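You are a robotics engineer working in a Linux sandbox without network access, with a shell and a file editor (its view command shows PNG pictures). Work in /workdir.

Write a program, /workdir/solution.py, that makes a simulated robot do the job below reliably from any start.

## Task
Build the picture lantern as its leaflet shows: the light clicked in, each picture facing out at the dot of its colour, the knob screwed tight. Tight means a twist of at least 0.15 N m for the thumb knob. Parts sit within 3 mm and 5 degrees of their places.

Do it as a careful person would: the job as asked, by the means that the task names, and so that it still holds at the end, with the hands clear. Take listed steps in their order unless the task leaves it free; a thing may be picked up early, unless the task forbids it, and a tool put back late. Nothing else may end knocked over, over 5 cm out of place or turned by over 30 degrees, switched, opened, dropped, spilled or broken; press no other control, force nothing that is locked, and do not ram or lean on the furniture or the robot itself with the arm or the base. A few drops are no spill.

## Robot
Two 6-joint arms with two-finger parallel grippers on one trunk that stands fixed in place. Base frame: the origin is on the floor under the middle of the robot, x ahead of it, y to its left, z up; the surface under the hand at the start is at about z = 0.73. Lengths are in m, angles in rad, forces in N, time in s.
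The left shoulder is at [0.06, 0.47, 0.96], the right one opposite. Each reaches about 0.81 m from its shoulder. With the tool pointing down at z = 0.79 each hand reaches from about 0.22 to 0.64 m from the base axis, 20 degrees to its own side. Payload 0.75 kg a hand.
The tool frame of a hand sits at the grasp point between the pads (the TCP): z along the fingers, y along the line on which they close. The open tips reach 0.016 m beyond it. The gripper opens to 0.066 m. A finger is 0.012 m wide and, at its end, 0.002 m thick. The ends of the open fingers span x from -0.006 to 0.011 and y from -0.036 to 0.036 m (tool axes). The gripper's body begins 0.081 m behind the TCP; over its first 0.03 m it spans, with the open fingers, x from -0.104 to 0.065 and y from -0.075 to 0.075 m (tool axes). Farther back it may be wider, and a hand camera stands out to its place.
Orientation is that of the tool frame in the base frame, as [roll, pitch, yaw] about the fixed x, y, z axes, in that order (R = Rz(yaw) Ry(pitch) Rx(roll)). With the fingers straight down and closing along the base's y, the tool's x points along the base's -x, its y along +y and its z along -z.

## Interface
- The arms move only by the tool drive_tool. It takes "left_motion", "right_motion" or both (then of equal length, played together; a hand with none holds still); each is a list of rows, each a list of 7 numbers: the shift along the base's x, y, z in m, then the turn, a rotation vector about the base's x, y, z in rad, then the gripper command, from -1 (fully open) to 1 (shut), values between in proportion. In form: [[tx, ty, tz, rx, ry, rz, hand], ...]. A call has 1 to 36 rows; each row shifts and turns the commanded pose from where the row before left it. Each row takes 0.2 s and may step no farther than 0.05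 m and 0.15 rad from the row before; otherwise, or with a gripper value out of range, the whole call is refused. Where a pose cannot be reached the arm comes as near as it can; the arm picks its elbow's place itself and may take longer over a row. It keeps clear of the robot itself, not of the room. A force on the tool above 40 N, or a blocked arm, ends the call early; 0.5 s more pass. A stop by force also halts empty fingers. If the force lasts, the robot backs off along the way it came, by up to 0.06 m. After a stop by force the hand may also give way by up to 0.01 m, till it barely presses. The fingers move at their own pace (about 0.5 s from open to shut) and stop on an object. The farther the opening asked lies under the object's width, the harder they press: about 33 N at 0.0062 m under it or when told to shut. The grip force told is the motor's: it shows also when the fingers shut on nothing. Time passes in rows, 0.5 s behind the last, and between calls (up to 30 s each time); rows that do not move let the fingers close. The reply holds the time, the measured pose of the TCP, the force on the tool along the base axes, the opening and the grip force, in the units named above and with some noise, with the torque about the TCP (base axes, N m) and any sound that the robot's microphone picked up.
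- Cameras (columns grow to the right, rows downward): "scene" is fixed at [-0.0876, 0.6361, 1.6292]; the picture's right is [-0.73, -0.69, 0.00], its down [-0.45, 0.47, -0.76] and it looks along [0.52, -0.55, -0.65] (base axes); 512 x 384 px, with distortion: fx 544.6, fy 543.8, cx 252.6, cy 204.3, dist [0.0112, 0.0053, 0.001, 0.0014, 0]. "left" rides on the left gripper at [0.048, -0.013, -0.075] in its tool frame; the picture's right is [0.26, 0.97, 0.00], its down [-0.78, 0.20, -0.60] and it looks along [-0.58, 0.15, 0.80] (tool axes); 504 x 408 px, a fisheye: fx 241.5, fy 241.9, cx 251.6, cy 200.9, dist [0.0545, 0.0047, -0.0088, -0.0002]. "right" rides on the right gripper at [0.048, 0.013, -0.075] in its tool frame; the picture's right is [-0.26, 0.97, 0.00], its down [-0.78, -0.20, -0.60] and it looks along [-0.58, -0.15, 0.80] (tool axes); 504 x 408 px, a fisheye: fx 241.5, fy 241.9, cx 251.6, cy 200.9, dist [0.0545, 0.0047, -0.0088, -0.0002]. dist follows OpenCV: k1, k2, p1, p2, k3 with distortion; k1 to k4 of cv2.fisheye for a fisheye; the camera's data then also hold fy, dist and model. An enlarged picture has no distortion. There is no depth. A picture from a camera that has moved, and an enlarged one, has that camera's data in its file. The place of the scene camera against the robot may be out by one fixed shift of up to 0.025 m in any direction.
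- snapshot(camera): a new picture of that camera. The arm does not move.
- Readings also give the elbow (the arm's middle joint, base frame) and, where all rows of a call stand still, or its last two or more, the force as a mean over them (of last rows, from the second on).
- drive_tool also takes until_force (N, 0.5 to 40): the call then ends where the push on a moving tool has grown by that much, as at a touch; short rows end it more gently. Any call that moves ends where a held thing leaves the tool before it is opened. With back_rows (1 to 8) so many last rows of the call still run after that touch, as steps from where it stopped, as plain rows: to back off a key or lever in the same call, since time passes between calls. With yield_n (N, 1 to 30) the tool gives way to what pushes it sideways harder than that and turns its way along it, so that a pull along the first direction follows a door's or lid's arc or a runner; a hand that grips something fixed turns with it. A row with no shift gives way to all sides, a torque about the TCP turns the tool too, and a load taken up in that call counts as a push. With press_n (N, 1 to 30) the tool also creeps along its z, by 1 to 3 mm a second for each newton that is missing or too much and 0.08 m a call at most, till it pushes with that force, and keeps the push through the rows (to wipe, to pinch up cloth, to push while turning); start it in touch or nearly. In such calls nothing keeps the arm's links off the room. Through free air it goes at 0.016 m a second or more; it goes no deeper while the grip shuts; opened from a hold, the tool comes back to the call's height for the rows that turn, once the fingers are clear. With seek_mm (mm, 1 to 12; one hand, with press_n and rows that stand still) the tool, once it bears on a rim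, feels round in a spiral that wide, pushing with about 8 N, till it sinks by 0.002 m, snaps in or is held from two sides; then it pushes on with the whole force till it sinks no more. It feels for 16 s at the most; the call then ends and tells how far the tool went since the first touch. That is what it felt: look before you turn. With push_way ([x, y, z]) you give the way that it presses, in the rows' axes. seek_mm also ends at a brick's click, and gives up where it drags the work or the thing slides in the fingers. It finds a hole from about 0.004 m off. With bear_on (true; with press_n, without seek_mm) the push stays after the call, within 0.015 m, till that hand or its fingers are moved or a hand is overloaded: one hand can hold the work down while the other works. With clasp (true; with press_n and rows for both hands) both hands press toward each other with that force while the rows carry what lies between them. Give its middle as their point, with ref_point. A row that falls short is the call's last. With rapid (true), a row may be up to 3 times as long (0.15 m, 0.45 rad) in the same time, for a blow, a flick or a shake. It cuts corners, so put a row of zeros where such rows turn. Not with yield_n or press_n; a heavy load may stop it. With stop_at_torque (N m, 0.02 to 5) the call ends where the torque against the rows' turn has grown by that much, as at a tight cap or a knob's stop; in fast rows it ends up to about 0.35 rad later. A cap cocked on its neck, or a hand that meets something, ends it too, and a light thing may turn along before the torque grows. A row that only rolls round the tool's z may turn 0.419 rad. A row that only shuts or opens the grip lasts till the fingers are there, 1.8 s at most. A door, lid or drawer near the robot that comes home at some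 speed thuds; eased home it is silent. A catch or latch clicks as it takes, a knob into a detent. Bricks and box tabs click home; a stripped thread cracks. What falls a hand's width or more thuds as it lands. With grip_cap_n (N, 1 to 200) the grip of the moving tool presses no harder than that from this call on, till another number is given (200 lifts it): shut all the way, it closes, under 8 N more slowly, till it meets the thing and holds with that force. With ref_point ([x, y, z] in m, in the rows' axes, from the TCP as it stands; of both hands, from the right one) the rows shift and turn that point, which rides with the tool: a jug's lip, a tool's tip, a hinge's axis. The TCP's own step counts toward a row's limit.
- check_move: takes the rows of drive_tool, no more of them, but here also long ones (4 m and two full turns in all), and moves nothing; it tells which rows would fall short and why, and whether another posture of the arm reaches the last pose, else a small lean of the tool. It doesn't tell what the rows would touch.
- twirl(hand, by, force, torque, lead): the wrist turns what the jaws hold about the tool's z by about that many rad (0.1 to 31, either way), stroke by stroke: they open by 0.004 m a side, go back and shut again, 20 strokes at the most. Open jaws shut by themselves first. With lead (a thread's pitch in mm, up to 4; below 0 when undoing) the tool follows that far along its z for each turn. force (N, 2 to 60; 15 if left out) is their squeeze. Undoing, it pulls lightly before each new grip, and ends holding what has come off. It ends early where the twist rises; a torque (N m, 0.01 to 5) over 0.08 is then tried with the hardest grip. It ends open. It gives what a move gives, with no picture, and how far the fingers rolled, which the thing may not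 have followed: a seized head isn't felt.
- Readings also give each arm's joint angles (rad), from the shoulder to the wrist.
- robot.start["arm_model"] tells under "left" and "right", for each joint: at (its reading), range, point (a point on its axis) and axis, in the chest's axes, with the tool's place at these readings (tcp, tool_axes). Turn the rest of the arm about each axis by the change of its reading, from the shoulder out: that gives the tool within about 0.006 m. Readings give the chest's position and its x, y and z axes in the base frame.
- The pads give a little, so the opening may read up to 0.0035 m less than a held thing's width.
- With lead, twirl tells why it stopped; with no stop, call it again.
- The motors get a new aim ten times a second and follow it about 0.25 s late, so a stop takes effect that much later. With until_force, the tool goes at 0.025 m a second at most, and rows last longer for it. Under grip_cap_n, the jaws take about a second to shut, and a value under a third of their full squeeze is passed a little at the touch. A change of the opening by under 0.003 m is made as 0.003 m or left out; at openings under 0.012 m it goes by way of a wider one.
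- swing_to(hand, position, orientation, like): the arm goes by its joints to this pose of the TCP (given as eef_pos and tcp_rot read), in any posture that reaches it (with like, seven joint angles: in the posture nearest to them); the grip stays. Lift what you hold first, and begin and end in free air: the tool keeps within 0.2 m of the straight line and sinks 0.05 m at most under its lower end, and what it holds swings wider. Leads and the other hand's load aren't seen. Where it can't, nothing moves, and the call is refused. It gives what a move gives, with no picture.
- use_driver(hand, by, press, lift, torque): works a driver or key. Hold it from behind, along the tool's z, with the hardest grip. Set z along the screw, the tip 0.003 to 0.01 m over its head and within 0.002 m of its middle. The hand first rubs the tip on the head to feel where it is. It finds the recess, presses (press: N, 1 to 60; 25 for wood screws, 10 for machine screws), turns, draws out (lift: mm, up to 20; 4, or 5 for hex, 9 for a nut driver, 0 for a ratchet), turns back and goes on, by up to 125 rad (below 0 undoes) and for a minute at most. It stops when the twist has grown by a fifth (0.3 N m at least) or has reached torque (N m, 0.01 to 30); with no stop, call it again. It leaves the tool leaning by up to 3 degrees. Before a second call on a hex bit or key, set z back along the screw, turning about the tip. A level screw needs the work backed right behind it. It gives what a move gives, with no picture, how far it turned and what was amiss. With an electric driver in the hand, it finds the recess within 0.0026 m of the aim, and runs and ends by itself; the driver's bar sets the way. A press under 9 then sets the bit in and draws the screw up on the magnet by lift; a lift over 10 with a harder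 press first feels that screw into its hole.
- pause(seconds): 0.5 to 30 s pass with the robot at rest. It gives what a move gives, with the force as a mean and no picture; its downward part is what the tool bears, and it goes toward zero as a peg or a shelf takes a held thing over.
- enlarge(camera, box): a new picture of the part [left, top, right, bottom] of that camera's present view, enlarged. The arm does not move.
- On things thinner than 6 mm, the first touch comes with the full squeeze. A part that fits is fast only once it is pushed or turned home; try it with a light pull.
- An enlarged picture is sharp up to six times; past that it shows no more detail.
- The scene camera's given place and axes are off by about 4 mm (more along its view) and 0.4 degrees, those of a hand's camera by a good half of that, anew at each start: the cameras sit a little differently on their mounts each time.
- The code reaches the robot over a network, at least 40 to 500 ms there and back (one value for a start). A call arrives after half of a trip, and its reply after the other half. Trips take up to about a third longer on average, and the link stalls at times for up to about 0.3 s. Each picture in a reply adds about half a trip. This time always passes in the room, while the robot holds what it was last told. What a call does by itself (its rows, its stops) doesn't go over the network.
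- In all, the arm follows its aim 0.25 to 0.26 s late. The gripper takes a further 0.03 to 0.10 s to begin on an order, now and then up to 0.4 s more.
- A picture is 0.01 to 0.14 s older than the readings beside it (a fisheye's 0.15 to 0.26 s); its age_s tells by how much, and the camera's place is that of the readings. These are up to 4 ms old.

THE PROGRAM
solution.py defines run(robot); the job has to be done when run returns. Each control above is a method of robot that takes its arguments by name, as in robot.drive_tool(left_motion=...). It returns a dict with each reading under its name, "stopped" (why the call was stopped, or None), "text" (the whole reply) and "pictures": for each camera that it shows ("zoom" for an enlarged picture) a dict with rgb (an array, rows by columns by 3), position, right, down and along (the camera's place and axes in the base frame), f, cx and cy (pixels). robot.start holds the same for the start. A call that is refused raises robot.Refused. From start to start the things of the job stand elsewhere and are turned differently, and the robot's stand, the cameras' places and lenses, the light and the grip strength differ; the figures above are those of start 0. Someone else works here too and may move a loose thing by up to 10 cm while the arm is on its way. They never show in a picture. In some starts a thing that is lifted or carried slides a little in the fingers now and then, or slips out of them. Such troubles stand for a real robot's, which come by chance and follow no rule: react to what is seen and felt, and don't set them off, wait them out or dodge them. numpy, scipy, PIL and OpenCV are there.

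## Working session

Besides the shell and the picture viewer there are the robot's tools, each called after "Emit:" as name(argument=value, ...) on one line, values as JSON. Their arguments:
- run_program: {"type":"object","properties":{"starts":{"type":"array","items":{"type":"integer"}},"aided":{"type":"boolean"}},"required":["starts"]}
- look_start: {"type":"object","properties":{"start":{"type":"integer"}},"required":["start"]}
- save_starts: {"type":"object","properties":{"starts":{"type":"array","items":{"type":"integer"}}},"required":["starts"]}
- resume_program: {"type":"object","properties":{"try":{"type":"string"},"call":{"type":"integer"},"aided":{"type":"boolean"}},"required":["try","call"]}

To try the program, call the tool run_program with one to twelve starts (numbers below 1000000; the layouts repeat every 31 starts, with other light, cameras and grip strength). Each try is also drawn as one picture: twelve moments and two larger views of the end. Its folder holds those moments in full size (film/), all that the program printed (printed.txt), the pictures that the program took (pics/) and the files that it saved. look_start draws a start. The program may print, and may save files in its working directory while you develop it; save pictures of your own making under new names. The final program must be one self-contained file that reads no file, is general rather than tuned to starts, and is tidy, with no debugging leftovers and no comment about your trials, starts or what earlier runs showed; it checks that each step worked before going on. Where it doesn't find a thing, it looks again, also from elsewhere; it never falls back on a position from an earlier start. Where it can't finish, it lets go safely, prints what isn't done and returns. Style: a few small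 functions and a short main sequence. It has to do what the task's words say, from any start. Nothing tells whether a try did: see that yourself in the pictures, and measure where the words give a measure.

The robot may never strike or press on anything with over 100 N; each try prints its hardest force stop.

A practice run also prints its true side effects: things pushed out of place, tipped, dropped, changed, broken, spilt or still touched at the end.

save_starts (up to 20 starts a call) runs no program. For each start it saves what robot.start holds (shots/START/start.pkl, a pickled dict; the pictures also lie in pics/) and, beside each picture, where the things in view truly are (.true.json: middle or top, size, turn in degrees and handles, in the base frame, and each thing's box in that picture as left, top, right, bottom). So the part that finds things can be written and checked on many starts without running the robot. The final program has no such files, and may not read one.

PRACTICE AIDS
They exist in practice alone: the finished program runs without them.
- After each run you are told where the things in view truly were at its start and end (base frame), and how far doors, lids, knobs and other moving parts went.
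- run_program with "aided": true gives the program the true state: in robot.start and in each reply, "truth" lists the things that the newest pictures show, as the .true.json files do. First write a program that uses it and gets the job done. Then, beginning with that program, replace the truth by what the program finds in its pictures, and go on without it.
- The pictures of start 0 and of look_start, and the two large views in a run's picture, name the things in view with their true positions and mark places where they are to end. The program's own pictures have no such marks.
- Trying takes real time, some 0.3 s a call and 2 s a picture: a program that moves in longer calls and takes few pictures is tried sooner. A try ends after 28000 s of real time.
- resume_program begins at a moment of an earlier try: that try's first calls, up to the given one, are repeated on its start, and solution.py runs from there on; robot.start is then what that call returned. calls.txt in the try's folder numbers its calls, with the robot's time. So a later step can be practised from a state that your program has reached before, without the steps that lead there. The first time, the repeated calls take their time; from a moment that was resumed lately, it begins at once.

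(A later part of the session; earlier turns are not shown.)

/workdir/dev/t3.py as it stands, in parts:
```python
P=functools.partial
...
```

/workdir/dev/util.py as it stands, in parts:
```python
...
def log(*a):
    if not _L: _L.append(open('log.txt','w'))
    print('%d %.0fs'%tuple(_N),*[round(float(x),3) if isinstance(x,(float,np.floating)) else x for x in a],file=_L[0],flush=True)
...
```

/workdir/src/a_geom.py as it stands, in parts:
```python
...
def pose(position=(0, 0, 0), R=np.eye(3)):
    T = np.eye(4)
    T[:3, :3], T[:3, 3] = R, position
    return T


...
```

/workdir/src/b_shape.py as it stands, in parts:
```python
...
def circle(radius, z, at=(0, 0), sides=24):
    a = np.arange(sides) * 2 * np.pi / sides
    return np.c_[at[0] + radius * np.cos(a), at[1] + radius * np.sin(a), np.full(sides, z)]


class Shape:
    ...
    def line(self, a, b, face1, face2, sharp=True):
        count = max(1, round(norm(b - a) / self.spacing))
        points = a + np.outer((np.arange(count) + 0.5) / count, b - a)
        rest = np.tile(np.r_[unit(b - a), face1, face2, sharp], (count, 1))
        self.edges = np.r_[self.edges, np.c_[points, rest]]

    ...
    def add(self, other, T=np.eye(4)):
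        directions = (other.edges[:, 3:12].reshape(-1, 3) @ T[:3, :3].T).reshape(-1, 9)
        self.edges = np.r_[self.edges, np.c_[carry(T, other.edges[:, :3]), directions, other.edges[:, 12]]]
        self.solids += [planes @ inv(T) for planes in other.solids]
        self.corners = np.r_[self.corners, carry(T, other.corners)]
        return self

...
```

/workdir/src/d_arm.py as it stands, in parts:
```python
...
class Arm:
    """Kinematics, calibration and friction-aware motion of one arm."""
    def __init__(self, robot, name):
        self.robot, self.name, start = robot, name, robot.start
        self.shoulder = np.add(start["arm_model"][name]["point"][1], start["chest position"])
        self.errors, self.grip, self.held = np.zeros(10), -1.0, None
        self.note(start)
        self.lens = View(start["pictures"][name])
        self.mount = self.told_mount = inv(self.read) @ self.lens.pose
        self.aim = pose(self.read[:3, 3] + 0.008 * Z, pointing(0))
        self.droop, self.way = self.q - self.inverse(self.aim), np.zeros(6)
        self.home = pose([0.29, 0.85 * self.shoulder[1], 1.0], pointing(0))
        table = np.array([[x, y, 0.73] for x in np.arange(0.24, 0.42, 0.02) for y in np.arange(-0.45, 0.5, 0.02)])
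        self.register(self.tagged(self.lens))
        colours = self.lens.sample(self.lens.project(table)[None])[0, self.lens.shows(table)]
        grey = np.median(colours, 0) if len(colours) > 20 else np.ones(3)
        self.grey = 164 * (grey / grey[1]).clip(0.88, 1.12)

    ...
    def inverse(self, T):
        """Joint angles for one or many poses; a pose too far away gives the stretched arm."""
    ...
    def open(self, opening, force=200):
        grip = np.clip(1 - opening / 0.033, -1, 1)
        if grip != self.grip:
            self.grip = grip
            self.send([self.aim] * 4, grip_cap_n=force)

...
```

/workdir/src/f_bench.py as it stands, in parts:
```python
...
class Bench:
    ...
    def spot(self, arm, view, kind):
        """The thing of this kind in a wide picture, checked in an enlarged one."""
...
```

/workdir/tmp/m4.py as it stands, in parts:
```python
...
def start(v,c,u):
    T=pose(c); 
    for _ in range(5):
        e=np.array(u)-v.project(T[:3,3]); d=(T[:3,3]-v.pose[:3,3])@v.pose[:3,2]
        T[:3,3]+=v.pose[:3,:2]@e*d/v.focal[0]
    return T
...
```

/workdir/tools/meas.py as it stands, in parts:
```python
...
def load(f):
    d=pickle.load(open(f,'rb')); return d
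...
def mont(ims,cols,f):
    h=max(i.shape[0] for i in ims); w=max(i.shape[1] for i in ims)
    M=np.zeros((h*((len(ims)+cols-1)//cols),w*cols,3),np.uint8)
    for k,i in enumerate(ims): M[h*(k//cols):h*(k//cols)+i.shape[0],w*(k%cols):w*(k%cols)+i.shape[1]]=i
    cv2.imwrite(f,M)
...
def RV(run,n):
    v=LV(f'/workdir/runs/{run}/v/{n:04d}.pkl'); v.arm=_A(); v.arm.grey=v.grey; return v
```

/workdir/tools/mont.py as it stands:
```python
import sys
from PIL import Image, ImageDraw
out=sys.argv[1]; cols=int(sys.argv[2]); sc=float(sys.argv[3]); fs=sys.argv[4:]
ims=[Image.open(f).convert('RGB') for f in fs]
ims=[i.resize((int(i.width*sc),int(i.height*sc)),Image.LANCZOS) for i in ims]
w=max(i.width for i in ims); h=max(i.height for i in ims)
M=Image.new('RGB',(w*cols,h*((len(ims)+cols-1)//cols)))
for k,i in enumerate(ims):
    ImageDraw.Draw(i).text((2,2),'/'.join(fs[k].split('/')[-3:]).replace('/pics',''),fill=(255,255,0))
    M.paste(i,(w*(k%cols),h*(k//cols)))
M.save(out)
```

Emit:
run_program(starts=[0,1,8,15])

```text
start 0: the program ran to its end; ended at 1053 s after 526 calls; force stops 0; side effects: lantern green is still touched; picture: runs/019_start0/film.png
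truly, at the start (base frame, m): lantern base middle [0.574, -0.013, 0.743], turned 24.0 degrees; corner post middle [0.54, 0.325, 0.79], turned -90.0 degrees; corner post middle [0.54, 0.265, 0.79], turned -90.0 degrees; corner post middle [0.54, 0.205, 0.79], turned -90.0 degrees; corner post middle [0.54, 0.145, 0.79], turned -90.0 degrees; blue picture panel middle [0.683, 0.295, 0.779], turned -90.0 degrees; orange picture panel middle [0.61, 0.295, 0.779], turned -90.0 degrees; green picture panel middle [0.61, 0.175, 0.779], turned -90.0 degrees; purple picture panel middle [0.683, 0.175, 0.779], turned -90.0 degrees; light globe middle [0.467, -0.161, 0.751], turned 161.0 degrees; ceiling plate middle [0.65, -0.22, 0.772], turned -90.0 degrees; lantern roof middle [0.683, -0.416, 0.764], turned 143.0 degrees; light module middle [0.54, -0.385, 0.752], turned 180.0 degrees; thumb knob middle [0.48, -0.259, 0.739], turned -82.0 degrees
truly, at the end (base frame, m): lantern base middle [0.29, 0.016, 0.743], turned 22.0 degrees; corner post middle [0.35, -0.009, 0.799], turned -158.0 degrees; corner post middle [0.265, -0.044, 0.799], turned -158.0 degrees; corner post middle [0.23, 0.042, 0.799], turned -158.0 degrees; corner post middle [0.315, 0.076, 0.799], turned -158.0 degrees; blue picture panel middle [0.592, 0.375, 0.779], turned -96.0 degrees; orange picture panel middle [0.52, 0.383, 0.779], turned -96.0 degrees; green picture panel middle [0.266, 0.054, 0.947], turned -156.0 degrees; purple picture panel middle [0.247, -0.001, 0.8], turned -68.0 degrees; light globe middle [0.289, 0.016, 0.791], turned -166.0 degrees; ceiling plate middle [0.65, -0.22, 0.772], turned -90.0 degrees; lantern roof middle [0.683, -0.416, 0.764], turned 143.0 degrees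; light module middle [0.29, 0.016, 0.761], turned -130.0 degrees; thumb knob middle [0.48, -0.259, 0.739], turned -82.0 degrees; lantern wall board middle [0.513, 0.323, 0.738], turned -96.0 degrees
trying again: lost sight of the panel
trying again: the base isn't where it was
trying again: the base isn't where it was
FAILED in panel1 Failure("the base isn't where it was")

start 1: the program ran to its end; ended at 622 s after 356 calls; force stops 0; side effects: none; picture: runs/019_start1/film.png
truly, at the start (base frame, m): lantern base middle [0.571, 0.111, 0.743], turned -93.0 degrees; corner post middle [0.49, 0.425, 0.79], turned -90.0 degrees; corner post middle [0.49, 0.365, 0.79], turned -90.0 degrees; corner post middle [0.49, 0.305, 0.79], turned -90.0 degrees; corner post middle [0.49, 0.245, 0.79], turned -90.0 degrees; blue picture panel middle [0.632, 0.395, 0.779], turned -90.0 degrees; orange picture panel middle [0.56, 0.395, 0.779], turned -90.0 degrees; green picture panel middle [0.56, 0.275, 0.779], turned -90.0 degrees; purple picture panel middle [0.632, 0.275, 0.779], turned -90.0 degrees; light globe middle [0.416, -0.163, 0.751], turned 178.0 degrees; ceiling plate middle [0.602, -0.134, 0.772], turned -90.0 degrees; lantern roof middle [0.654, -0.344, 0.764], turned -56.0 degrees; light module middle [0.493, -0.3, 0.752], turned -180.0 degrees; thumb knob middle [0.457, 0.048, 0.739], turned 165.0 degrees; lantern roof board middle [0.562, -0.21, 0.738], turned -90.0 degrees; lantern wall board middle [0.56, 0.335, 0.738], turned -90.0 degrees
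truly, at the end (base frame, m): lantern base middle [0.299, 0.029, 0.743], turned -93.0 degrees; corner post middle [0.483, 0.423, 0.79], turned -97.0 degrees; corner post middle [0.476, 0.364, 0.79], turned -97.0 degrees; corner post middle [0.469, 0.304, 0.79], turned -96.0 degrees; corner post middle [0.433, 0.247, 0.788], turned -96.0 degrees; blue picture panel middle [0.621, 0.377, 0.779], turned -97.0 degrees; orange picture panel middle [0.549, 0.385, 0.779], turned -97.0 degrees; green picture panel middle [0.535, 0.267, 0.779], turned -97.0 degrees; purple picture panel middle [0.607, 0.259, 0.779], turned -97.0 degrees; light globe middle [0.298, 0.028, 0.791], turned -148.0 degrees; ceiling plate middle [0.602, -0.134, 0.772], turned -90.0 degrees; lantern roof middle [0.654, -0.344, 0.764], turned -56.0 degrees; light module middle [0.299, 0.029, 0.761], turned -131.0 degrees; thumb knob middle [0.311, 0.297, 0.739], turned -62.0 degrees; lantern wall board middle [0.542, 0.326, 0.738], turned -97.0 degrees; lantern leaflet middle [0.802, 0.121, 0.863], turned -86.0 degrees
trying again: the views of the base don't agree
trying again: the post isn't where it was
trying again: the post isn't where it was
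trying again: the post isn't where it was
FAILED in drag Failure("the post isn't where it was")

start 8: the program ran to its end; ended at 740 s after 500 calls; force stops 0; side effects: lantern purple is still touched; picture: runs/019_start8/film.png
truly, at the start (base frame, m): lantern base middle [0.534, 0.051, 0.743], turned -19.0 degrees; corner post middle [0.49, 0.375, 0.79], turned -90.0 degrees; corner post middle [0.49, 0.315, 0.79], turned -90.0 degrees; corner post middle [0.49, 0.255, 0.79], turned -90.0 degrees; corner post middle [0.49, 0.195, 0.79], turned -90.0 degrees; blue picture panel middle [0.633, 0.345, 0.779], turned -90.0 degrees; orange picture panel middle [0.56, 0.345, 0.779], turned -90.0 degrees; green picture panel middle [0.56, 0.225, 0.779], turned -90.0 degrees; purple picture panel middle [0.633, 0.225, 0.779], turned -90.0 degrees; light globe middle [0.415, -0.083, 0.751], turned 59.0 degrees; ceiling plate middle [0.561, -0.196, 0.772], turned 87.0 degrees; lantern roof middle [0.662, -0.401, 0.762], turned -30.0 degrees; light module middle [0.49, -0.335, 0.752], turned 180.0 degrees; thumb knob middle [0.434, -0.174, 0.746], turned 79.0 degrees; lantern wall board middle [0.56, 0.285, 0.738], turned -90.0 degrees; lantern roof board middle [0.56, -0.245, 0.738], turned -90.0 degrees
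truly, at the end (base frame, m): lantern base middle [0.286, 0.036, 0.743], turned -19.0 degrees; corner post middle [0.344, 0.065, 0.799], turned -109.0 degrees; corner post middle [0.314, -0.022, 0.799], turned -110.0 degrees; corner post middle [0.227, 0.008, 0.799], turned 161.0 degrees; corner post middle [0.257, 0.094, 0.799], turned -109.0 degrees; blue picture panel middle [0.585, 0.389, 0.779], turned -95.0 degrees; orange picture panel middle [0.513, 0.396, 0.779], turned -95.0 degrees; green picture panel middle [0.501, 0.277, 0.779], turned -95.0 degrees; purple picture panel middle [0.239, 0.045, 0.904], turned -111.0 degrees; light globe middle [0.285, 0.036, 0.791], turned 94.0 degrees; ceiling plate middle [0.561, -0.196, 0.772], turned 87.0 degrees; lantern roof middle [0.662, -0.401, 0.762], turned -30.0 degrees; light module middle [0.286, 0.036, 0.761], turned -135.0 degrees; thumb knob middle [0.434, -0.174, 0.746], turned 79.0 degrees; lantern roof board middle [0.56, -0.245, 0.738], turned -90.0 degrees; lantern wall board middle [0.507, 0.336, 0.738], turned -95.0 degrees
trying again: can't reach the light
trying again: lost sight of the panel
trying again: the panel isn't where it was
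trying again: the panel isn't where it was
FAILED in panel0 Failure("the panel isn't where it was")

start 15: the program ran to its end; ended at 971 s after 542 calls; force stops 0; side effects: lantern post3 is still touched; lantern purple is still touched; picture: runs/019_start15/film.png
truly, at the start (base frame, m): lantern base middle [0.59, 0.029, 0.743], turned -82.0 degrees; corner post middle [0.501, 0.371, 0.79], turned -95.0 degrees; corner post middle [0.496, 0.311, 0.79], turned -95.0 degrees; corner post middle [0.491, 0.252, 0.79], turned -95.0 degrees; corner post middle [0.487, 0.192, 0.79], turned -95.0 degrees; blue picture panel middle [0.641, 0.33, 0.779], turned -95.0 degrees; orange picture panel middle [0.569, 0.336, 0.779], turned -95.0 degrees; green picture panel middle [0.559, 0.216, 0.779], turned -95.0 degrees; purple picture panel middle [0.631, 0.21, 0.779], turned -95.0 degrees; light globe middle [0.423, -0.035, 0.751], turned 161.0 degrees; ceiling plate middle [0.556, -0.176, 0.772], turned 141.0 degrees; lantern roof middle [0.611, -0.362, 0.764], turned -149.0 degrees; light module middle [0.49, -0.335, 0.752], turned 180.0 degrees; thumb knob middle [0.422, -0.235, 0.739], turned 12.0 degrees; lantern roof board middle [0.56, -0.245, 0.738], turned -90.0 degrees; lantern wall board middle [0.564, 0.276, 0.738], turned -95.0 degrees
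truly, at the end (base frame, m): lantern base middle [0.299, 0.031, 0.743], turned -82.0 degrees; corner post middle [0.351, -0.008, 0.799], turned -173.0 degrees; corner post middle [0.26, -0.021, 0.799], turned -172.0 degrees; corner post middle [0.214, 0.056, 0.792], turned 179.0 degrees; corner post middle [0.338, 0.083, 0.799], turned -173.0 degrees; blue picture panel middle [0.601, 0.374, 0.779], turned -100.0 degrees; orange picture panel middle [0.53, 0.387, 0.779], turned -100.0 degrees; green picture panel middle [0.509, 0.269, 0.779], turned -100.0 degrees; purple picture panel middle [0.285, 0.081, 0.906], turned -171.0 degrees; light globe middle [0.299, 0.03, 0.791], turned 123.0 degrees; ceiling plate middle [0.556, -0.176, 0.772], turned 141.0 degrees; lantern roof middle [0.611, -0.362, 0.764], turned -149.0 degrees; light module middle [0.299, 0.031, 0.761], turned -134.0 degrees; thumb knob middle [0.422, -0.235, 0.739], turned 12.0 degrees; lantern wall board middle [0.519, 0.328, 0.738], turned -100.0 degrees
trying again: lost sight of the panel
trying again: the panel isn't where it was
trying again: the panel isn't where it was
FAILED in panel0 Failure("the panel isn't where it was")
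```

```bash
cd /workdir; cat > tools/lg.sh <<'E'
#!/bin/bash
# lg.sh run_dir from_checkpoint [lines] [skip regex]: compact log
awk -v p="CHECKPOINT $2" 'f{print} index($0,p){f=1}' /workdir/runs/$1/log.txt | grep -v "^ \|^$\|spot.* q0.[0-6]\|${4:-at grip}" | sed -E 's/ +/ /g; s/\[ /\[/g; s/ \]/\]/g; s/ at \[[^;]*;//2g; s/ [0-9]+s / /; s/([0-9]\.[0-9])[0-9]([] ])/\1\2/g; s/ (light|globe) q0?\.[7-9][0-9]?//g; s/observe \[[0-9, ]*\]/obs/' | cut -c1-170 | head -${3:-60}
E
tools/lg.sh 019_start0 post3 60
```

```text
418 inspect [415, 418] base q0.8 at [292.4 18.4 728.6] tilt 0.6 yaw 22.6;
418 dots ('orange', 'green', 'purple', 'blue') [array([0.3 , 0.43, 0.1], dtype=float32), array([-0.39, 0.39, 0.2], dtype=float32), array([0.28, -0.47, -0.3], dtype=float3
418 plan panel left 0.087 0.296 0.629
422 refit [422] panel q0.9 at [578.5 261.3 735.5] tilt 0.3 yaw 174.0; [2.4 -0.6 0.0 -3.1 -8.4 3.5]
424 refit [424] panel q0.9 at [578.5 261. 735.5] tilt 0.4 yaw 174.0; [0.0 -0.3 0.0 0.1 -1.4 -0.3]
428 shut 1.9 32.9 [0.2 0.0 1.2 5.5 5.6 1.4]
431 refit [431] panel q0.8 at [577.4 261. 775.6] tilt 0.1 yaw 174.2; [0.2 -0.4 0.2 -5.9 -1.8 2.2]
433 refit [433] base q0.9 at [291.2 18.2 728.9] tilt 0.3 yaw 22.8; [-1.1 -0.2 -2.2 7.3 11.5 2.7]
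436 refit [436] panel q0.8 at [252.7 2.1 860.4] tilt 0.2 yaw -156.9; [-0.1 -0.0 0.1 -0.4 1.9 -2.3]
438 obs panel q0.9 at [252.5 2.2 859.4] tilt 0.3 yaw -157.1; base q0.9 post q0.7 post q0.7 post q0.8 post q0.8 light q0.6 mis [-0.3 2.2 1.0]
441 obs panel q0.9 at [249.3 0.7 848.6] tilt 0.1 yaw -157.7; base q0.9 post q0.8 post q0.7 post q0.8 post q0.9 mis [-0.1 2.0 0.9]
441 align [0.1 0.6 92.2 3.7 -3.3 -3.1]
442 sink [0.6 -0.9 83.1 -6.2 -1.5 -1.5]
443 sink [1.0 1.2 58.9 -4.2 1.4 -1.8]
444 sink [-0.3 1.2 34.8 -6.2 0.3 -2.1]
445 sink [-0.3 0.4 9.6 -7.2 0.2 -4.3]
446 sink [-0.4 1.1 0.5 -6.2 -1.8 -2.4]
448 obs panel q0.8 at [250.1 0.6 757.3] tilt 0.4 yaw -157.8; base q0.9 post q0.9 post q0.8 post q0.8 post q0.9 mis [-0.6 1.5 1.5]
448 seated? [-0.9 1.5 0.6 -2.2 5.6 -5.3]
453 obs panel q0.8 at [250.6 0.9 756.5] tilt 0.9 yaw -157.4; base q0.9 post q0.9 post q0.8 post q0.8 post q0.9 mis [-0.2 1.9 0.8]
453 released [-1.2 1.2 0.3 -9.0 9.7 4.7]
453 CHECKPOINT panel0 453
460 inspect [457, 460] base q0.8 at [292.3 18.6 728.7] tilt 0.6 yaw 22.6;
460 dots ('orange', 'green', 'purple', 'blue') [array([0.28, 0.43, 0.2], dtype=float32), array([-0.39, 0.4 , 0.2], dtype=float32), array([0.28, -0.49, -0.8], dtype=float3
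460 plan panel left 0.182 0.296 0.556
464 refit [464] panel q0.9 at [506.2 268.6 735.4] tilt 0.2 yaw 174.0; [2.1 -1.1 -0.2 -3.5 -6.6 3.7]
466 refit [466] panel q0.9 at [506. 268.3 735.5] tilt 0.3 yaw 174.0; [-0.1 -0.3 0.1 0.5 -0.6 -0.0]
471 shut 1.9 32.7 [0.1 0.4 -2.2 0.4 -3.7 1.8]
474 refit [474] panel q0.7 at [506.3 268.9 775.1] tilt 0.8 yaw 173.9; [0.3 1.1 -0.3 2.8 -5.9 -1.9]
477 refit [477] base q0.5 at [292.2 18. 729.2] tilt 0.3 yaw 22.7; [-0.1 -0.6 -1.8 7.5 5.0 1.2]
480 refit [480] panel q0.8 at [271.4 61.2 861.6] tilt 0.7 yaw 112.7; [0.1 -0.0 -0.0 -1.1 -2.1 -0.2]
482 obs panel q0.9 at [271.3 61.4 862.] tilt 0.7 yaw 112.8; base q0.7 post q0.7 post q0.7 post q0.9 post q0.7 panel q0.9 light q0.6 mis [0.4 0.6 1.1]
488 obs panel q0.9 at [274.5 59.8 852.] tilt 0.2 yaw 112.4; base q0.7 post q0.7 post q0.7 post q0.9 post q0.7 panel q0.9 light q0.6 mis [0.4 0.6 1.4]
488 align [-0.3 0.6 95.2 2.9 -0.1 -3.6]
494 obs panel q0.9 at [275.2 59.3 849.6] tilt 0.3 yaw 112.4; base q0.7 post q0.6 post q0.7 post q0.8 post q0.8 panel q0.9 light q0.6 mis [0.6 0.8 1.0]
494 align [-1.2 0.3 93.0 -0.3 -0.4 -4.0]
495 sink [-4.3 0.1 90.6 -3.2 20.3 -3.]
496 rubbed [-2.2 0.1 90.0 -3.1 11.3 -3.9]
497 sink [-6.3 0.3 89.9 -2.2 27.3 -2.0]
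498 rubbed [-2.8 -0.0 89.1 -3.1 11.3 0.0]
499 sink [-6.3 0.7 89.1 -0.2 23.3 -2.]
500 rubbed [-2.5 0.0 87.8 -3.1 6.3 -0.9]
502 obs panel q0.6 at [275.7 58. 844.5] tilt 0.7 yaw 112.5; base q0.7 post q0.7 post q0.4 post q0.8 post q0.8 panel q0.8 light q0.6 mis [1.2 0.6 1.3]
502 seated? [-2.6 0.2 87.8 12.1 8.4 -0.5]
506 obs panel q0.6 at [274.4 60.3 847.6] tilt 0.4 yaw 112.2; base q0.7 post q0.7 post q0.4 post q0.8 post q0.8 panel q0.9 light q0.6 mis [0.8 0.6 1.4]
506 align [-0.0 0.5 90.8 -5.3 -1.0 -6.9]
507 sink [-2.6 -0.3 88.3 1.6 11.5 3.9]
508 rubbed [0.6 -1.0 87.1 9.8 -3.3 16.2]
509 sink [-4.4 -2.2 86.6 0.5 15.6 10.8]
510 rubbed [0.7 1.2 85.9 13.9 -7.2 16.2]
511 sink [-4.3 -3.5 68.0 -2.3 16.5 1.6]
512 rubbed [3.6 -2.2 62.2 10.2 -18.3 11.2]
514 obs panel q0.1 at [274.9 64.5 818.5] tilt 1.5 yaw 113.2; base q0.7 post q0.6 post q0.2 post q0.5 post q0.8 panel q0.2 mis [0.6 0.4 1.4]
514 RETRY lost sight of the panel
518 refit [518] base q0.5 at [291.8 18.2 729.2] tilt 0.3 yaw 22.7; [-0.1 -0.2 -1.6 2.3 -5.9 2.4]
518 RETRY the base isn't where it was
522 refit [522] base q0.5 at [291.7 18.1 729.3] tilt 0.3 yaw 22.7; [-0.3 -0.3 -1.4 2.8 -4.6 3.2]
522 RETRY the base isn't where it was
526 refit [526] base q0.5 at [292.9 18.5 729.1] tilt 0.2 yaw 22.6; [0.9 0.0 -1.7 1.4 -2.8 0.7]
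526 Traceback (most recent call last):
```

```bash
cd /workdir && python3 tools/mont.py tmp/a.png 1 1 runs/019_start0/o/0494_obs*png runs/019_start0/o/0502_obs*png runs/019_start0/o/0514_obs*png
```

```text
(no output)
```

View /workdir/tmp/a.png

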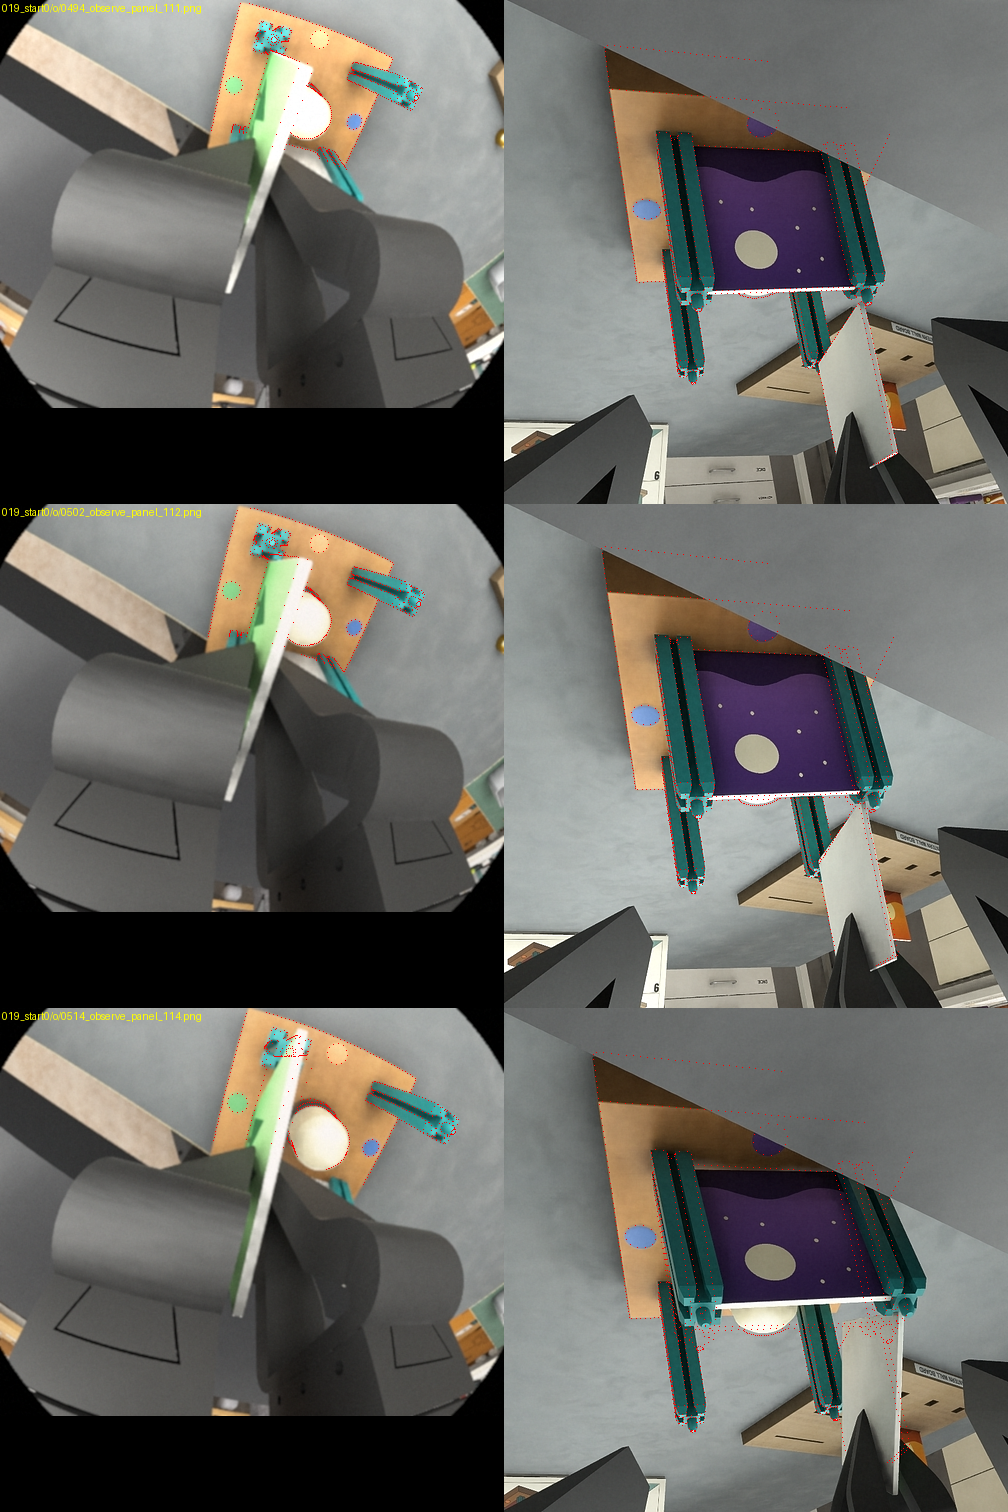

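```bash
cd /workdir && cat > tmp/st.py <<'E'
exec(open('/workdir/tools/meas.py').read())
np.set_printoptions(precision=3,suppress=True,linewidth=200)
for run,n,px in (('019_start0',494,[(100,47),(380,168)]),('018_start0',361,[(0,214),(380,320)]),('018_start0',342,[(298,0),(450,102)])):
    v=RV(run,n); e=v.pose[:3,3]; print(run,n,'eye',e)
    for u in px:
        d=v.pose[:3,:3]@np.r_[(np.array(u)-v.centre)/v.focal,1]
        print('   ',[e+d*(x-e[0])/d[0] for x in(0.155,0.175,0.2)])
E
python3 tmp/st.py; tools/lg.sh 019_start1 globe 30; grep -A1 calibration runs/019_start1/log.txt | sed -E 's/ +/ /g' | cut -c1-300
```

```text
019_start0 494 eye [ 0.08  -0.148  0.979]
    [array([ 0.155, -0.119,  0.87 ]), array([ 0.175, -0.111,  0.841]), array([ 0.2  , -0.101,  0.805])]
    [array([ 0.155, -0.031,  0.864]), array([0.175, 0.   , 0.833]), array([0.2  , 0.039, 0.795])]
018_start0 361 eye [ 0.07  -0.171  0.938]
    [array([ 0.155, -0.158,  0.858]), array([ 0.175, -0.155,  0.839]), array([ 0.2  , -0.151,  0.815])]
    [array([ 0.155, -0.066,  0.857]), array([ 0.175, -0.042,  0.838]), array([ 0.2  , -0.011,  0.814])]
018_start0 342 eye [ 0.131 -0.113  0.984]
    [array([ 0.155, -0.086,  0.908]), array([ 0.175, -0.064,  0.844]), array([ 0.2  , -0.035,  0.765])]
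    [array([ 0.155, -0.064,  0.908]), array([ 0.175, -0.022,  0.845]), array([0.2  , 0.031, 0.765])]
332 plan post left 0.039 0.523 0.523
336 refit [336] post q0.4 at [466.6 367.9 732.9] tilt 0.5 yaw 0.3; [-11.8 3.1 -3.4 -0.1 -4.6 -2.0]
336 RETRY the post isn't where it was
340 plan post left 0.039 0.523 0.523
343 refit [343] post q0.5 at [464.5 366.2 734.4] tilt 1.4 yaw -1.7; [-14. 1.3 -1.9 -12.4 10.1 -36.6]
343 RETRY the post isn't where it was
347 plan post left 0.039 0.523 0.523
350 refit [350] post q0.5 at [466.4 367.8 733.9] tilt 0.4 yaw -0.2; [-12.0 3.0 -2.4 1.7 -4.7 -10.7]
350 RETRY the post isn't where it was
353 plan post left 0.039 0.523 0.523
356 refit [356] post q0.4 at [465.4 367.1 734.4] tilt 1.0 yaw -0.6; [-13.0 2.3 -1.9 -6.6 4.3 -17.3]
356 Traceback (most recent call last):
<run_path>.Failure: the post isn't where it was
79 147s calibration 9 [ -8.03 -2.54 3.03 36.1 53.28 47.91 2.55 -11.16 -5.07 -5.06 8.67 0.15 0.94 1.14 23.58 -48.85 0.61 2.99 -0.65 -5.41 -26.79 20.39 -0.02 0.15
 0.04 -101.91] [1.01 0.96 0.74 0.71 0.91 0.72]
--
140 279s calibration 14 [ -9.26 -8.42 5.69 36.77 50.72 45.35 -9.33 -8.97 -6.96 -1.87 7.81 -4.29 4.95 2.38 21.16 -51.99 0.79 -1.54 -2.85 -5.15 1.76 1.22 -0.27 -0.01 -0.37 1.79] [0.9 1.47 0.59 0.69 0.55 0.58]
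140 279s CHECKPOINT cal 140
```

```bash
cd /workdir && tools/lg.sh 019_start8 base 4; echo; tools/lg.sh 019_start8 post3 28 "refit\|dots\|at grip"; echo; tools/lg.sh 019_start15 post1 50 "refit\|dots\|at grip"
```

```text
160 inspect [157, 160] at [485.1 -341.8 759.7] tilt 179.1 yaw 178.7;
160 plan light right 4.493 41.4 60.0
160 plan light right 2.485 56.174 40.0
160 plan light right 2.711 42.274 50.0

438 inspect [435, 438] base q0.8 at [288.1 33. 728.2] tilt 1.2 yaw 70.5;
438 plan panel left 0.134 0.197 1.16
447 shut 1.9 30.7 [-1.4 0.7 -2.3 3.2 5.5 5.7]
458 obs panel q0.8 at [245.1 44.5 861.] tilt 0.3 yaw 162.1; base q0.9 post q0.7 post q0.8 post q0.8 post q0.7 light q0.6 mis [1. 2.8 2.7]
464 obs panel q0.8 at [247.2 45.5 849.9] tilt 0.7 yaw 160.5; base q0.9 post q0.7 post q0.8 post q0.9 post q0.7 light q0.6 mis [1.1 2.2 2.9]
464 align [-2.5 1.4 94.1 -2.4 9.8 0.5]
470 obs panel q0.8 at [246.4 45.1 847.1] tilt 0.2 yaw 160.5; base q0.9 post q0.7 post q0.8 post q0.9 post q0.7 light q0.6 mis [1.1 2.1 2.8]
470 align [-1.9 2.2 91.4 4.6 4.9 0.4]
474 obs panel q0.8 at [245.2 45.3 848.5] tilt 0.1 yaw 160.4; base q0.9 post q0.7 post q0.8 post q0.9 post q0.7 light q0.6 mis [1.1 2.1 2.9]
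474 align [-0.9 2.2 92.5 6.3 0.7 -0.3]
475 sink [-4.3 3.7 90.8 15.2 14.6 -1.4]
476 rubbed [-2.3 -2.0 89.1 -3.3 -0.6 1.8]
477 sink [-4.6 4.4 89.1 13.3 16.7 -4.4]
478 rubbed [-1.1 0.1 87.4 -6.1 3.5 -8.1]
479 sink [-4.1 5.1 85.1 11.5 19.7 -8.5]
480 rubbed [0.4 -0.0 81.5 -15.2 0.9 -17.1]
482 obs panel q0.3 at [245.1 45.5 837.5] tilt 0.9 yaw 158.8; base q0.9 post q0.7 post q0.4 post q0.8 post q0.7 mis [0.9 2.7 2.8]
482 RETRY lost sight of the panel
488 RETRY the panel isn't where it was
494 RETRY the panel isn't where it was
500 Traceback (most recent call last):
<run_path>.Failure: the panel isn't where it was

382 plan post left 0.024 0.362 0.228
391 shut 17.2 31.8 [0.2 -0.5 -0.6 1.0 0.6 2.5]
402 obs post q0.8 at [260.1 -20.5 772.6] tilt 0.3 yaw -81.0; base q0.9 post q0.8 post q0.8 mis [-2.5 -1.1 2.4]
408 obs post q0.8 at [252.3 -25.7 767.6] tilt 0.6 yaw -81.0; base q0.9 post q0.8 post q0.8 mis [-2.3 -1.1 2.9]
408 align [2.8 -1.8 20.7 2.4 -11.3 3.1]
414 obs post q0.8 at [252. -22.9 763.2] tilt 1.2 yaw -81.1; base q0.9 post q0.8 post q0.8 mis [-2.4 -1.1 2.8]
414 align [0.1 -1.5 16.4 -6.0 -4.2 0.4]
419 obs post q0.8 at [252.2 -22.8 761.7] tilt 1.4 yaw -81.0; base q0.9 post q0.8 post q0.8 mis [-2.3 -1.1 3.]
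419 align [0.1 -1.3 14.8 -7.6 -3.2 2.1]
420 sink [2. 0.7 11.5 -0.6 -7.3 -1.7]
421 rubbed [-4.9 -0.0 5.1 -4.2 13. 1.2]
422 sink [-4.3 0.2 0.0 0.1 12.5 5.0]
424 obs post q0.8 at [251.5 -20.1 746.6] tilt 1.3 yaw -81.4; base q0.9 post q0.9 post q0.8 mis [-2.5 -0.9 2.4]
424 seated? [-2.0 -1.0 -0.0 -9.4 -23.8 -1.3]
429 obs post q0.8 at [252.9 -21.6 746.9] tilt 0.4 yaw -80.9; base q0.9 post q0.9 post q0.8 mis [-1.6 -1.3 2.7]
429 released [-0.2 -0.0 0.1 6.5 -14.0 9.3]
429 CHECKPOINT post2 429
429 plan post left 0.0 0.242 1.216
438 shut 17.2 31.8 [-0.1 -0.3 -0.5 3.2 -1.6 -4.0]
449 obs post q0.8 at [348.1 -6. 774.2] tilt 0.6 yaw -80.3; base q0.9 post q0.7 post q0.9 post q0.8 mis [-1.2 1.2 1.9]
454 obs post q0.8 at [344.7 -10.3 762.7] tilt 0.3 yaw -80.6; base q0.9 post q0.7 post q0.9 post q0.8 mis [-0.2 0.4 3.5]
454 align [0.7 -0.3 15.6 -8.0 -3.9 12.3]
460 obs post q0.8 at [342.8 -11.3 766.8] tilt 0.2 yaw -81.4; base q0.9 post q0.7 post q0.9 post q0.8 mis [-1.2 1.2 2.9]
460 align [2.4 -1.6 20.6 -4.5 -11.2 3.5]
461 sink [5.4 2.4 16.8 7.4 -18.2 0.7]
462 rubbed [-4.0 -0.4 6.4 -1.1 15.7 1.8]
463 sink [-2.8 0.2 -0.2 -0.1 8.7 3.4]
465 obs post q0.8 at [343.6 -7.5 745.5] tilt 0.3 yaw -81.1; base q0.9 post q0.7 post q0.9 post q0.8 mis [-1.0 0.8 2.2]
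465 seated? [-0.5 0.3 -0.0 5.6 -6.7 5.1]
470 obs post q0.8 at [343.4 -7.3 744.8] tilt 0.4 yaw -81.3; base q0.9 post q0.8 post q0.9 post q0.8 mis [-1.1 0.6 1.8]
470 released [-0.1 0.1 -0.3 -4.3 -6.2 -1.1]
470 CHECKPOINT post3 470
478 inspect [475, 478] base q0.9 at [291. 30.5 728.8] tilt 1.0 yaw 8.6;
478 plan panel left 0.191 0.242 1.019
487 shut 2.0 32.4 [-1.0 -0.2 -0.9 5.3 -1.9 -1.3]
498 obs panel q0.8 at [285.1 78. 862.6] tilt 2.7 yaw 97.3; base q0.8 post q0.8 post q0.7 post q0.8 post q0.7 mis [-2.8 -1.9 1.4]
504 obs panel q0.8 at [283.7 76.2 848.3] tilt 0.9 yaw 99.3; base q0.8 post q0.8 post q0.7 post q0.8 post q0.8 mis [-2.8 -2.1 1.5]
504 align [0.8 0.3 91.4 9.5 2.4 10.5]
510 obs panel q0.8 at [283.4 75.9 849.3] tilt 0.7 yaw 99.1; base q0.8 post q0.8 post q0.7 post q0.8 post q0.8 mis [-2.7 -2.0 1.3]
510 align [0.5 0.8 92.6 7.8 5.4 6.3]
511 sink [-1.2 -1.8 88.4 -1. 9.3 1.6]
512 rubbed [0.6 1.8 87.2 13.2 1.4 2.0]
513 sink [-1.4 -3.9 85.5 -8.2 8.5 -0.6]
514 rubbed [5.2 3.1 80.5 17.9 -16.5 -2.8]
515 sink [1.1 -2.5 54.9 0.5 -7.1 -0.3]
516 sink [1.9 -1.0 26.5 -0.9 -12.1 -4.3]
517 sink [-4.7 -0.2 12.5 -3.2 10.2 -4.8]
518 rubbed [1.0 0.4 12.2 -3.4 -12.7 -8.1]
520 obs panel q0.6 at [283.3 76.9 769.5] tilt 0.7 yaw 97.9; base q0.8 post q0.8 post q0.0 post q0.8 post q0.5 mis [-3.5 -2.3 1.1]
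520 seated? [1.6 -0.2 13. 0.5 -9.0 -16.3]
```

```bash
cd /workdir && cat tools/mv.py; python3 tools/mv.py 019_start15 left 399 422; python3 tools/mv.py 019_start8 left 455 475
```

```text
import sys,numpy as np
np.set_printoptions(linewidth=200,suppress=True)
run,name,a,b=sys.argv[1:5]
D=np.array([[float(x) for x in l.split()[1:]] for l in open(f'/workdir/runs/{run}/moves.txt') if l.startswith(name)])
f=lambda v:' '.join('%.0f'%x for x in v*1e3)
for p,d in zip(D,D[1:]):
    if int(a)<=d[0]<=int(b): print(int(d[0]),'dq',f(d[7:13]-p[7:13]),'| E',f(d[1:7]-d[7:13]))
print(D[D[:,0]<=int(b)][-1,7:13].round(2))
399 dq 13 55 217 4 -278 8 | E -1 -4 -13 7 6 -5
403 dq -11 23 4 -8 -11 -0 | E -8 -9 -12 -1 2 -7
404 dq 0 -1 5 -3 -4 -3 | E -8 -38 -16 2 4 -17
405 dq -0 -5 -9 8 -0 -1 | E -8 -33 -33 1 14 -19
406 dq 0 0 -10 -10 12 -7 | E -8 -34 -24 2 10 -15
409 dq -0 11 -5 0 9 -0 | E 4 -12 -15 1 1 -3
410 dq 4 -4 18 -1 -17 4 | E 4 -38 -9 1 6 -1
411 dq 1 -2 -16 -1 14 1 | E 3 -36 -19 2 4 1
412 dq 0 2 5 -4 -4 9 | E 3 -38 1 4 -3 -5
415 dq 0 -2 3 11 -5 -1 | E 1 -8 -20 2 6 -9
416 dq 0 4 -1 -14 1 -0 | E 1 -11 -18 1 6 -9
417 dq 0 0 -1 2 -0 -1 | E 1 -11 -18 7 6 -9
420 dq -1 5 2 4 -13 1 | E 1 -6 4 6 -2 -10
421 dq 1 3 16 1 1 -2 | E -0 -6 -13 1 13 -12
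422 dq -2 8 3 4 -12 -7 | E -9 -4 -4 -1 -14 -10
[-1.22  0.79  1.14  0.06  1.2   0.23]
455 dq 10 51 111 2 -150 -17 | E 4 -4 -10 -1 6 -3
459 dq 1 6 32 -2 -41 26 | E 3 -6 -6 6 3 5
460 dq 1 -0 6 12 -4 3 | E 3 -6 -12 1 7 4
461 dq -0 2 -8 -10 9 1 | E 3 -8 -24 1 4 4
462 dq -0 -0 -1 7 -2 -1 | E 3 -7 -23 2 4 4
465 dq 2 -4 4 -10 -2 5 | E 5 -28 -9 -0 4 7
466 dq 0 7 0 5 -2 1 | E 4 -5 -9 3 1 7
467 dq 0 -0 0 0 -0 0 | E 4 -4 -10 1 -0 7
468 dq 0 -0 0 -4 -4 1 | E 4 -4 -10 3 1 6
471 dq 0 -1 -0 6 10 -1 | E 4 -28 -16 -2 4 8
472 dq 1 -1 1 -10 -7 4 | E 2 -27 -17 -1 1 6
475 dq -0 3 -1 5 -23 0 | E 2 6 -6 2 4 4
[-1.15  0.43  1.47  0.    1.25  0.78]
```

```bash
cd /workdir && cat > tmp/creep.py <<'E'
exec(open('/workdir/tools/meas.py').read())
np.set_printoptions(precision=1,suppress=True,linewidth=200)
import matplotlib; matplotlib.use('Agg'); import matplotlib.pyplot as plt
class A: inverse=Arm.inverse
fig,ax=plt.subplots(3,6,figsize=(18,9))
for r,run in enumerate(('019_start0','019_start8','019_start15')):
    a=A(); a.shoulder=np.array([0.06,0.47,0.96])
    st=load(f'/workdir/shots/{run.split("start")[1]}/start.pkl'); a.shoulder=np.add(st["arm_model"]['left']["point"][1], st["chest position"])
    D=np.array([[float(x) for x in l.split()[1:]] for l in open(f'/workdir/runs/{run}/moves.txt') if l.startswith('left')])
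    E=D[:,1:7]-D[:,7:13]; dq=np.diff(D[:,7:13],axis=0); da=np.diff(D[:,1:7],axis=0)
    near=(np.abs(D[1:,7]+1.1)<0.2)&(D[1:,8]>0.3)&(D[1:,0]>250)
    for j in range(6):
        ax[r,j].plot(dq[near,j].clip(-.05,.05)*1e3,E[1:][near,j]*1e3,'.'); ax[r,j].grid()
    C=[]
    for k,d in enumerate(D):
        f=f'/workdir/runs/{run}/v/{int(d[0])+1:04d}.pkl'
        if glob.glob(f):
            v=load(f)
            if v['armname']=='left': C.append(a.inverse(v['read'])-d[7:13])
    C=np.array(C)*1e3; print(run,len(C),'creep rms',np.sqrt((C**2).mean(0)),'max',np.abs(C).max(0))
plt.tight_layout(); plt.savefig('/workdir/tmp/a.png',dpi=75)
E
python3 tmp/creep.py
```

```text
Traceback (most recent call last):
  File "/workdir/tmp/creep.py", line 3, in <module>
    import matplotlib; matplotlib.use('Agg'); import matplotlib.pyplot as plt
    ^^^^^^^^^^^^^^^^^
ModuleNotFoundError: No module named 'matplotlib'
```

View /workdir/tmp/a.png

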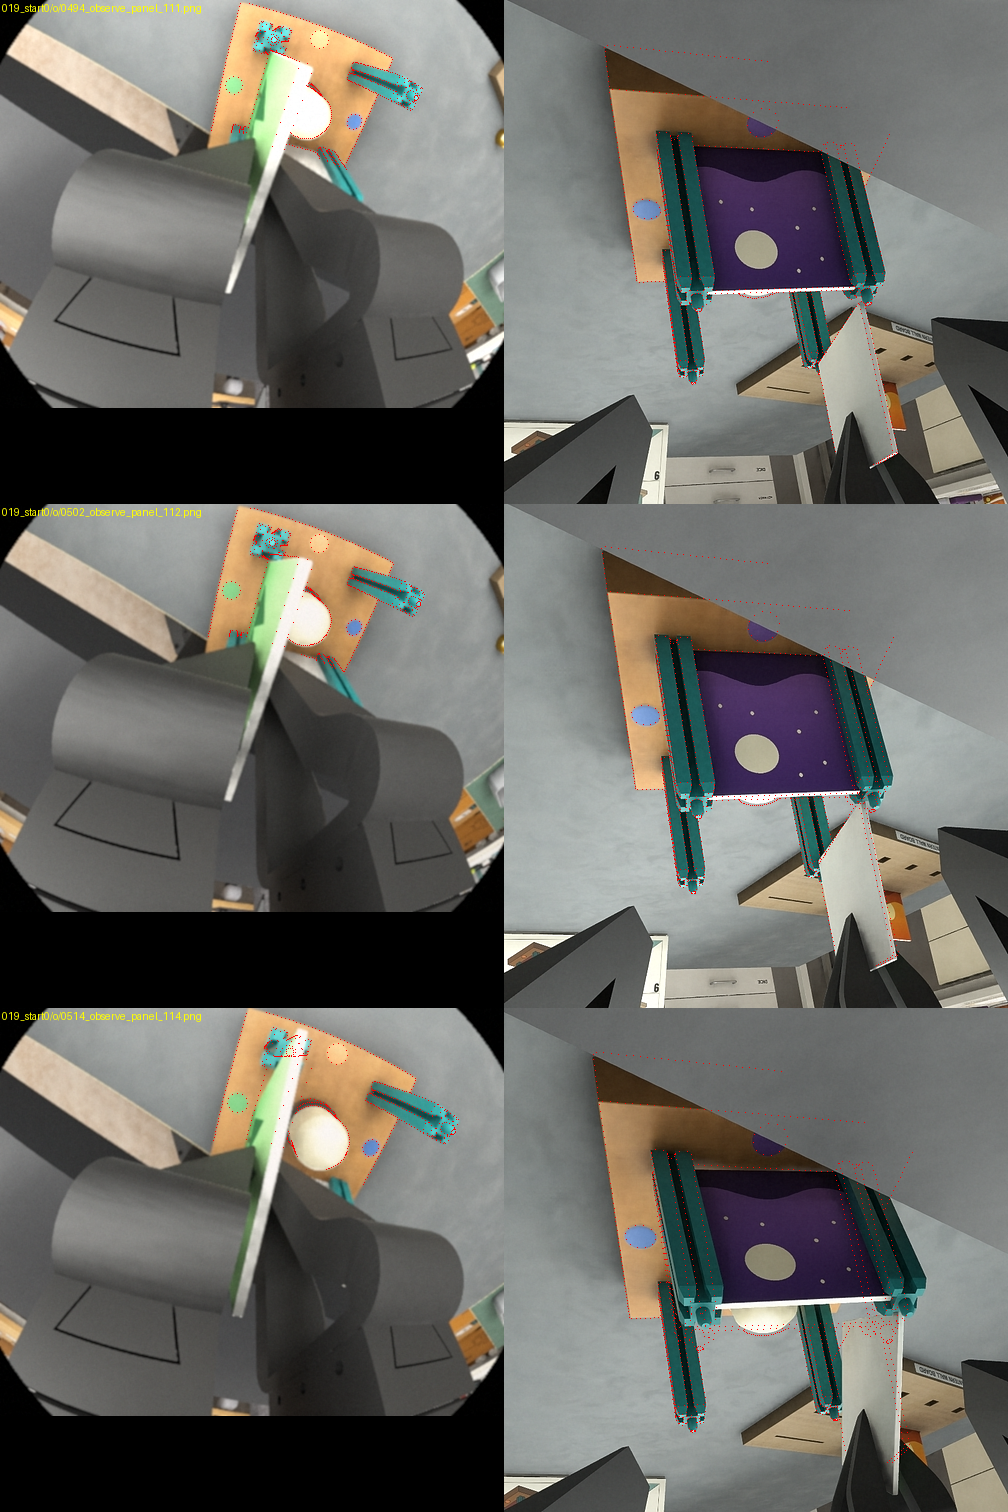

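```bash
cd /workdir && cat >> tools/meas.py <<'E'
def scatter(series,xr,yr,size=220,step=10,title=''):
    im=np.full((size,size,3),255,np.uint8); P=lambda x,y:(int((x-xr[0])/(xr[1]-xr[0])*size),int(size-(y-yr[0])/(yr[1]-yr[0])*size))
    for g in range(-100,101,step):
        c=(120,)*3 if g==0 else (220,)*3; cv2.line(im,P(g,yr[0]),P(g,yr[1]),c); cv2.line(im,P(xr[0],g),P(xr[1],g),c)
    for (x,y),c in zip(series,[(255,0,0),(0,0,255),(0,160,0),(0,0,0)]):
        for a,b in zip(np.clip(x,*xr),np.clip(y,*yr)): cv2.circle(im,P(a,b),2,c,-1)
    cv2.putText(im,title,(3,12),0,0.4,(0,0,0)); cv2.rectangle(im,(0,0),(size-1,size-1),(0,0,0)); return im
E
python3 - <<'E'
s=open('/workdir/tmp/creep.py').read()
s=s.replace("import matplotlib; matplotlib.use('Agg'); import matplotlib.pyplot as plt\n","ims=[]\n").replace("fig,ax=plt.subplots(3,6,figsize=(18,9))\n","")
s=s.replace("ax[r,j].plot(dq[near,j].clip(-.05,.05)*1e3,E[1:][near,j]*1e3,'.'); ax[r,j].grid()","ims.append(scatter([(dq[near,j]*1e3,E[1:][near,j]*1e3)],(-42,42),(-45,15) if j in(1,2) else (-20,20),190,title='q%d'%(j+1)))")
s=s.replace("plt.tight_layout(); plt.savefig('/workdir/tmp/a.png',dpi=75)","mont(ims,6,'/workdir/tmp/a.png')")
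open('/workdir/tmp/creep.py','w').write(s)
E
rm tmp/a.png; python3 tmp/creep.py
```

```text
019_start0 75 creep rms [1.3 3.4 5.8 3.  4.3 3.3] max [ 4.2 10.2 21.  18.4 12.6 18.4]
019_start8 66 creep rms [1.1 2.9 5.5 1.3 1.8 1.8] max [ 3.1  9.  18.3  5.1  5.6  5.8]
019_start15 72 creep rms [0.9 2.1 3.7 1.4 2.3 1.6] max [ 2.6  8.8 15.7  4.   6.3  3.7]
```

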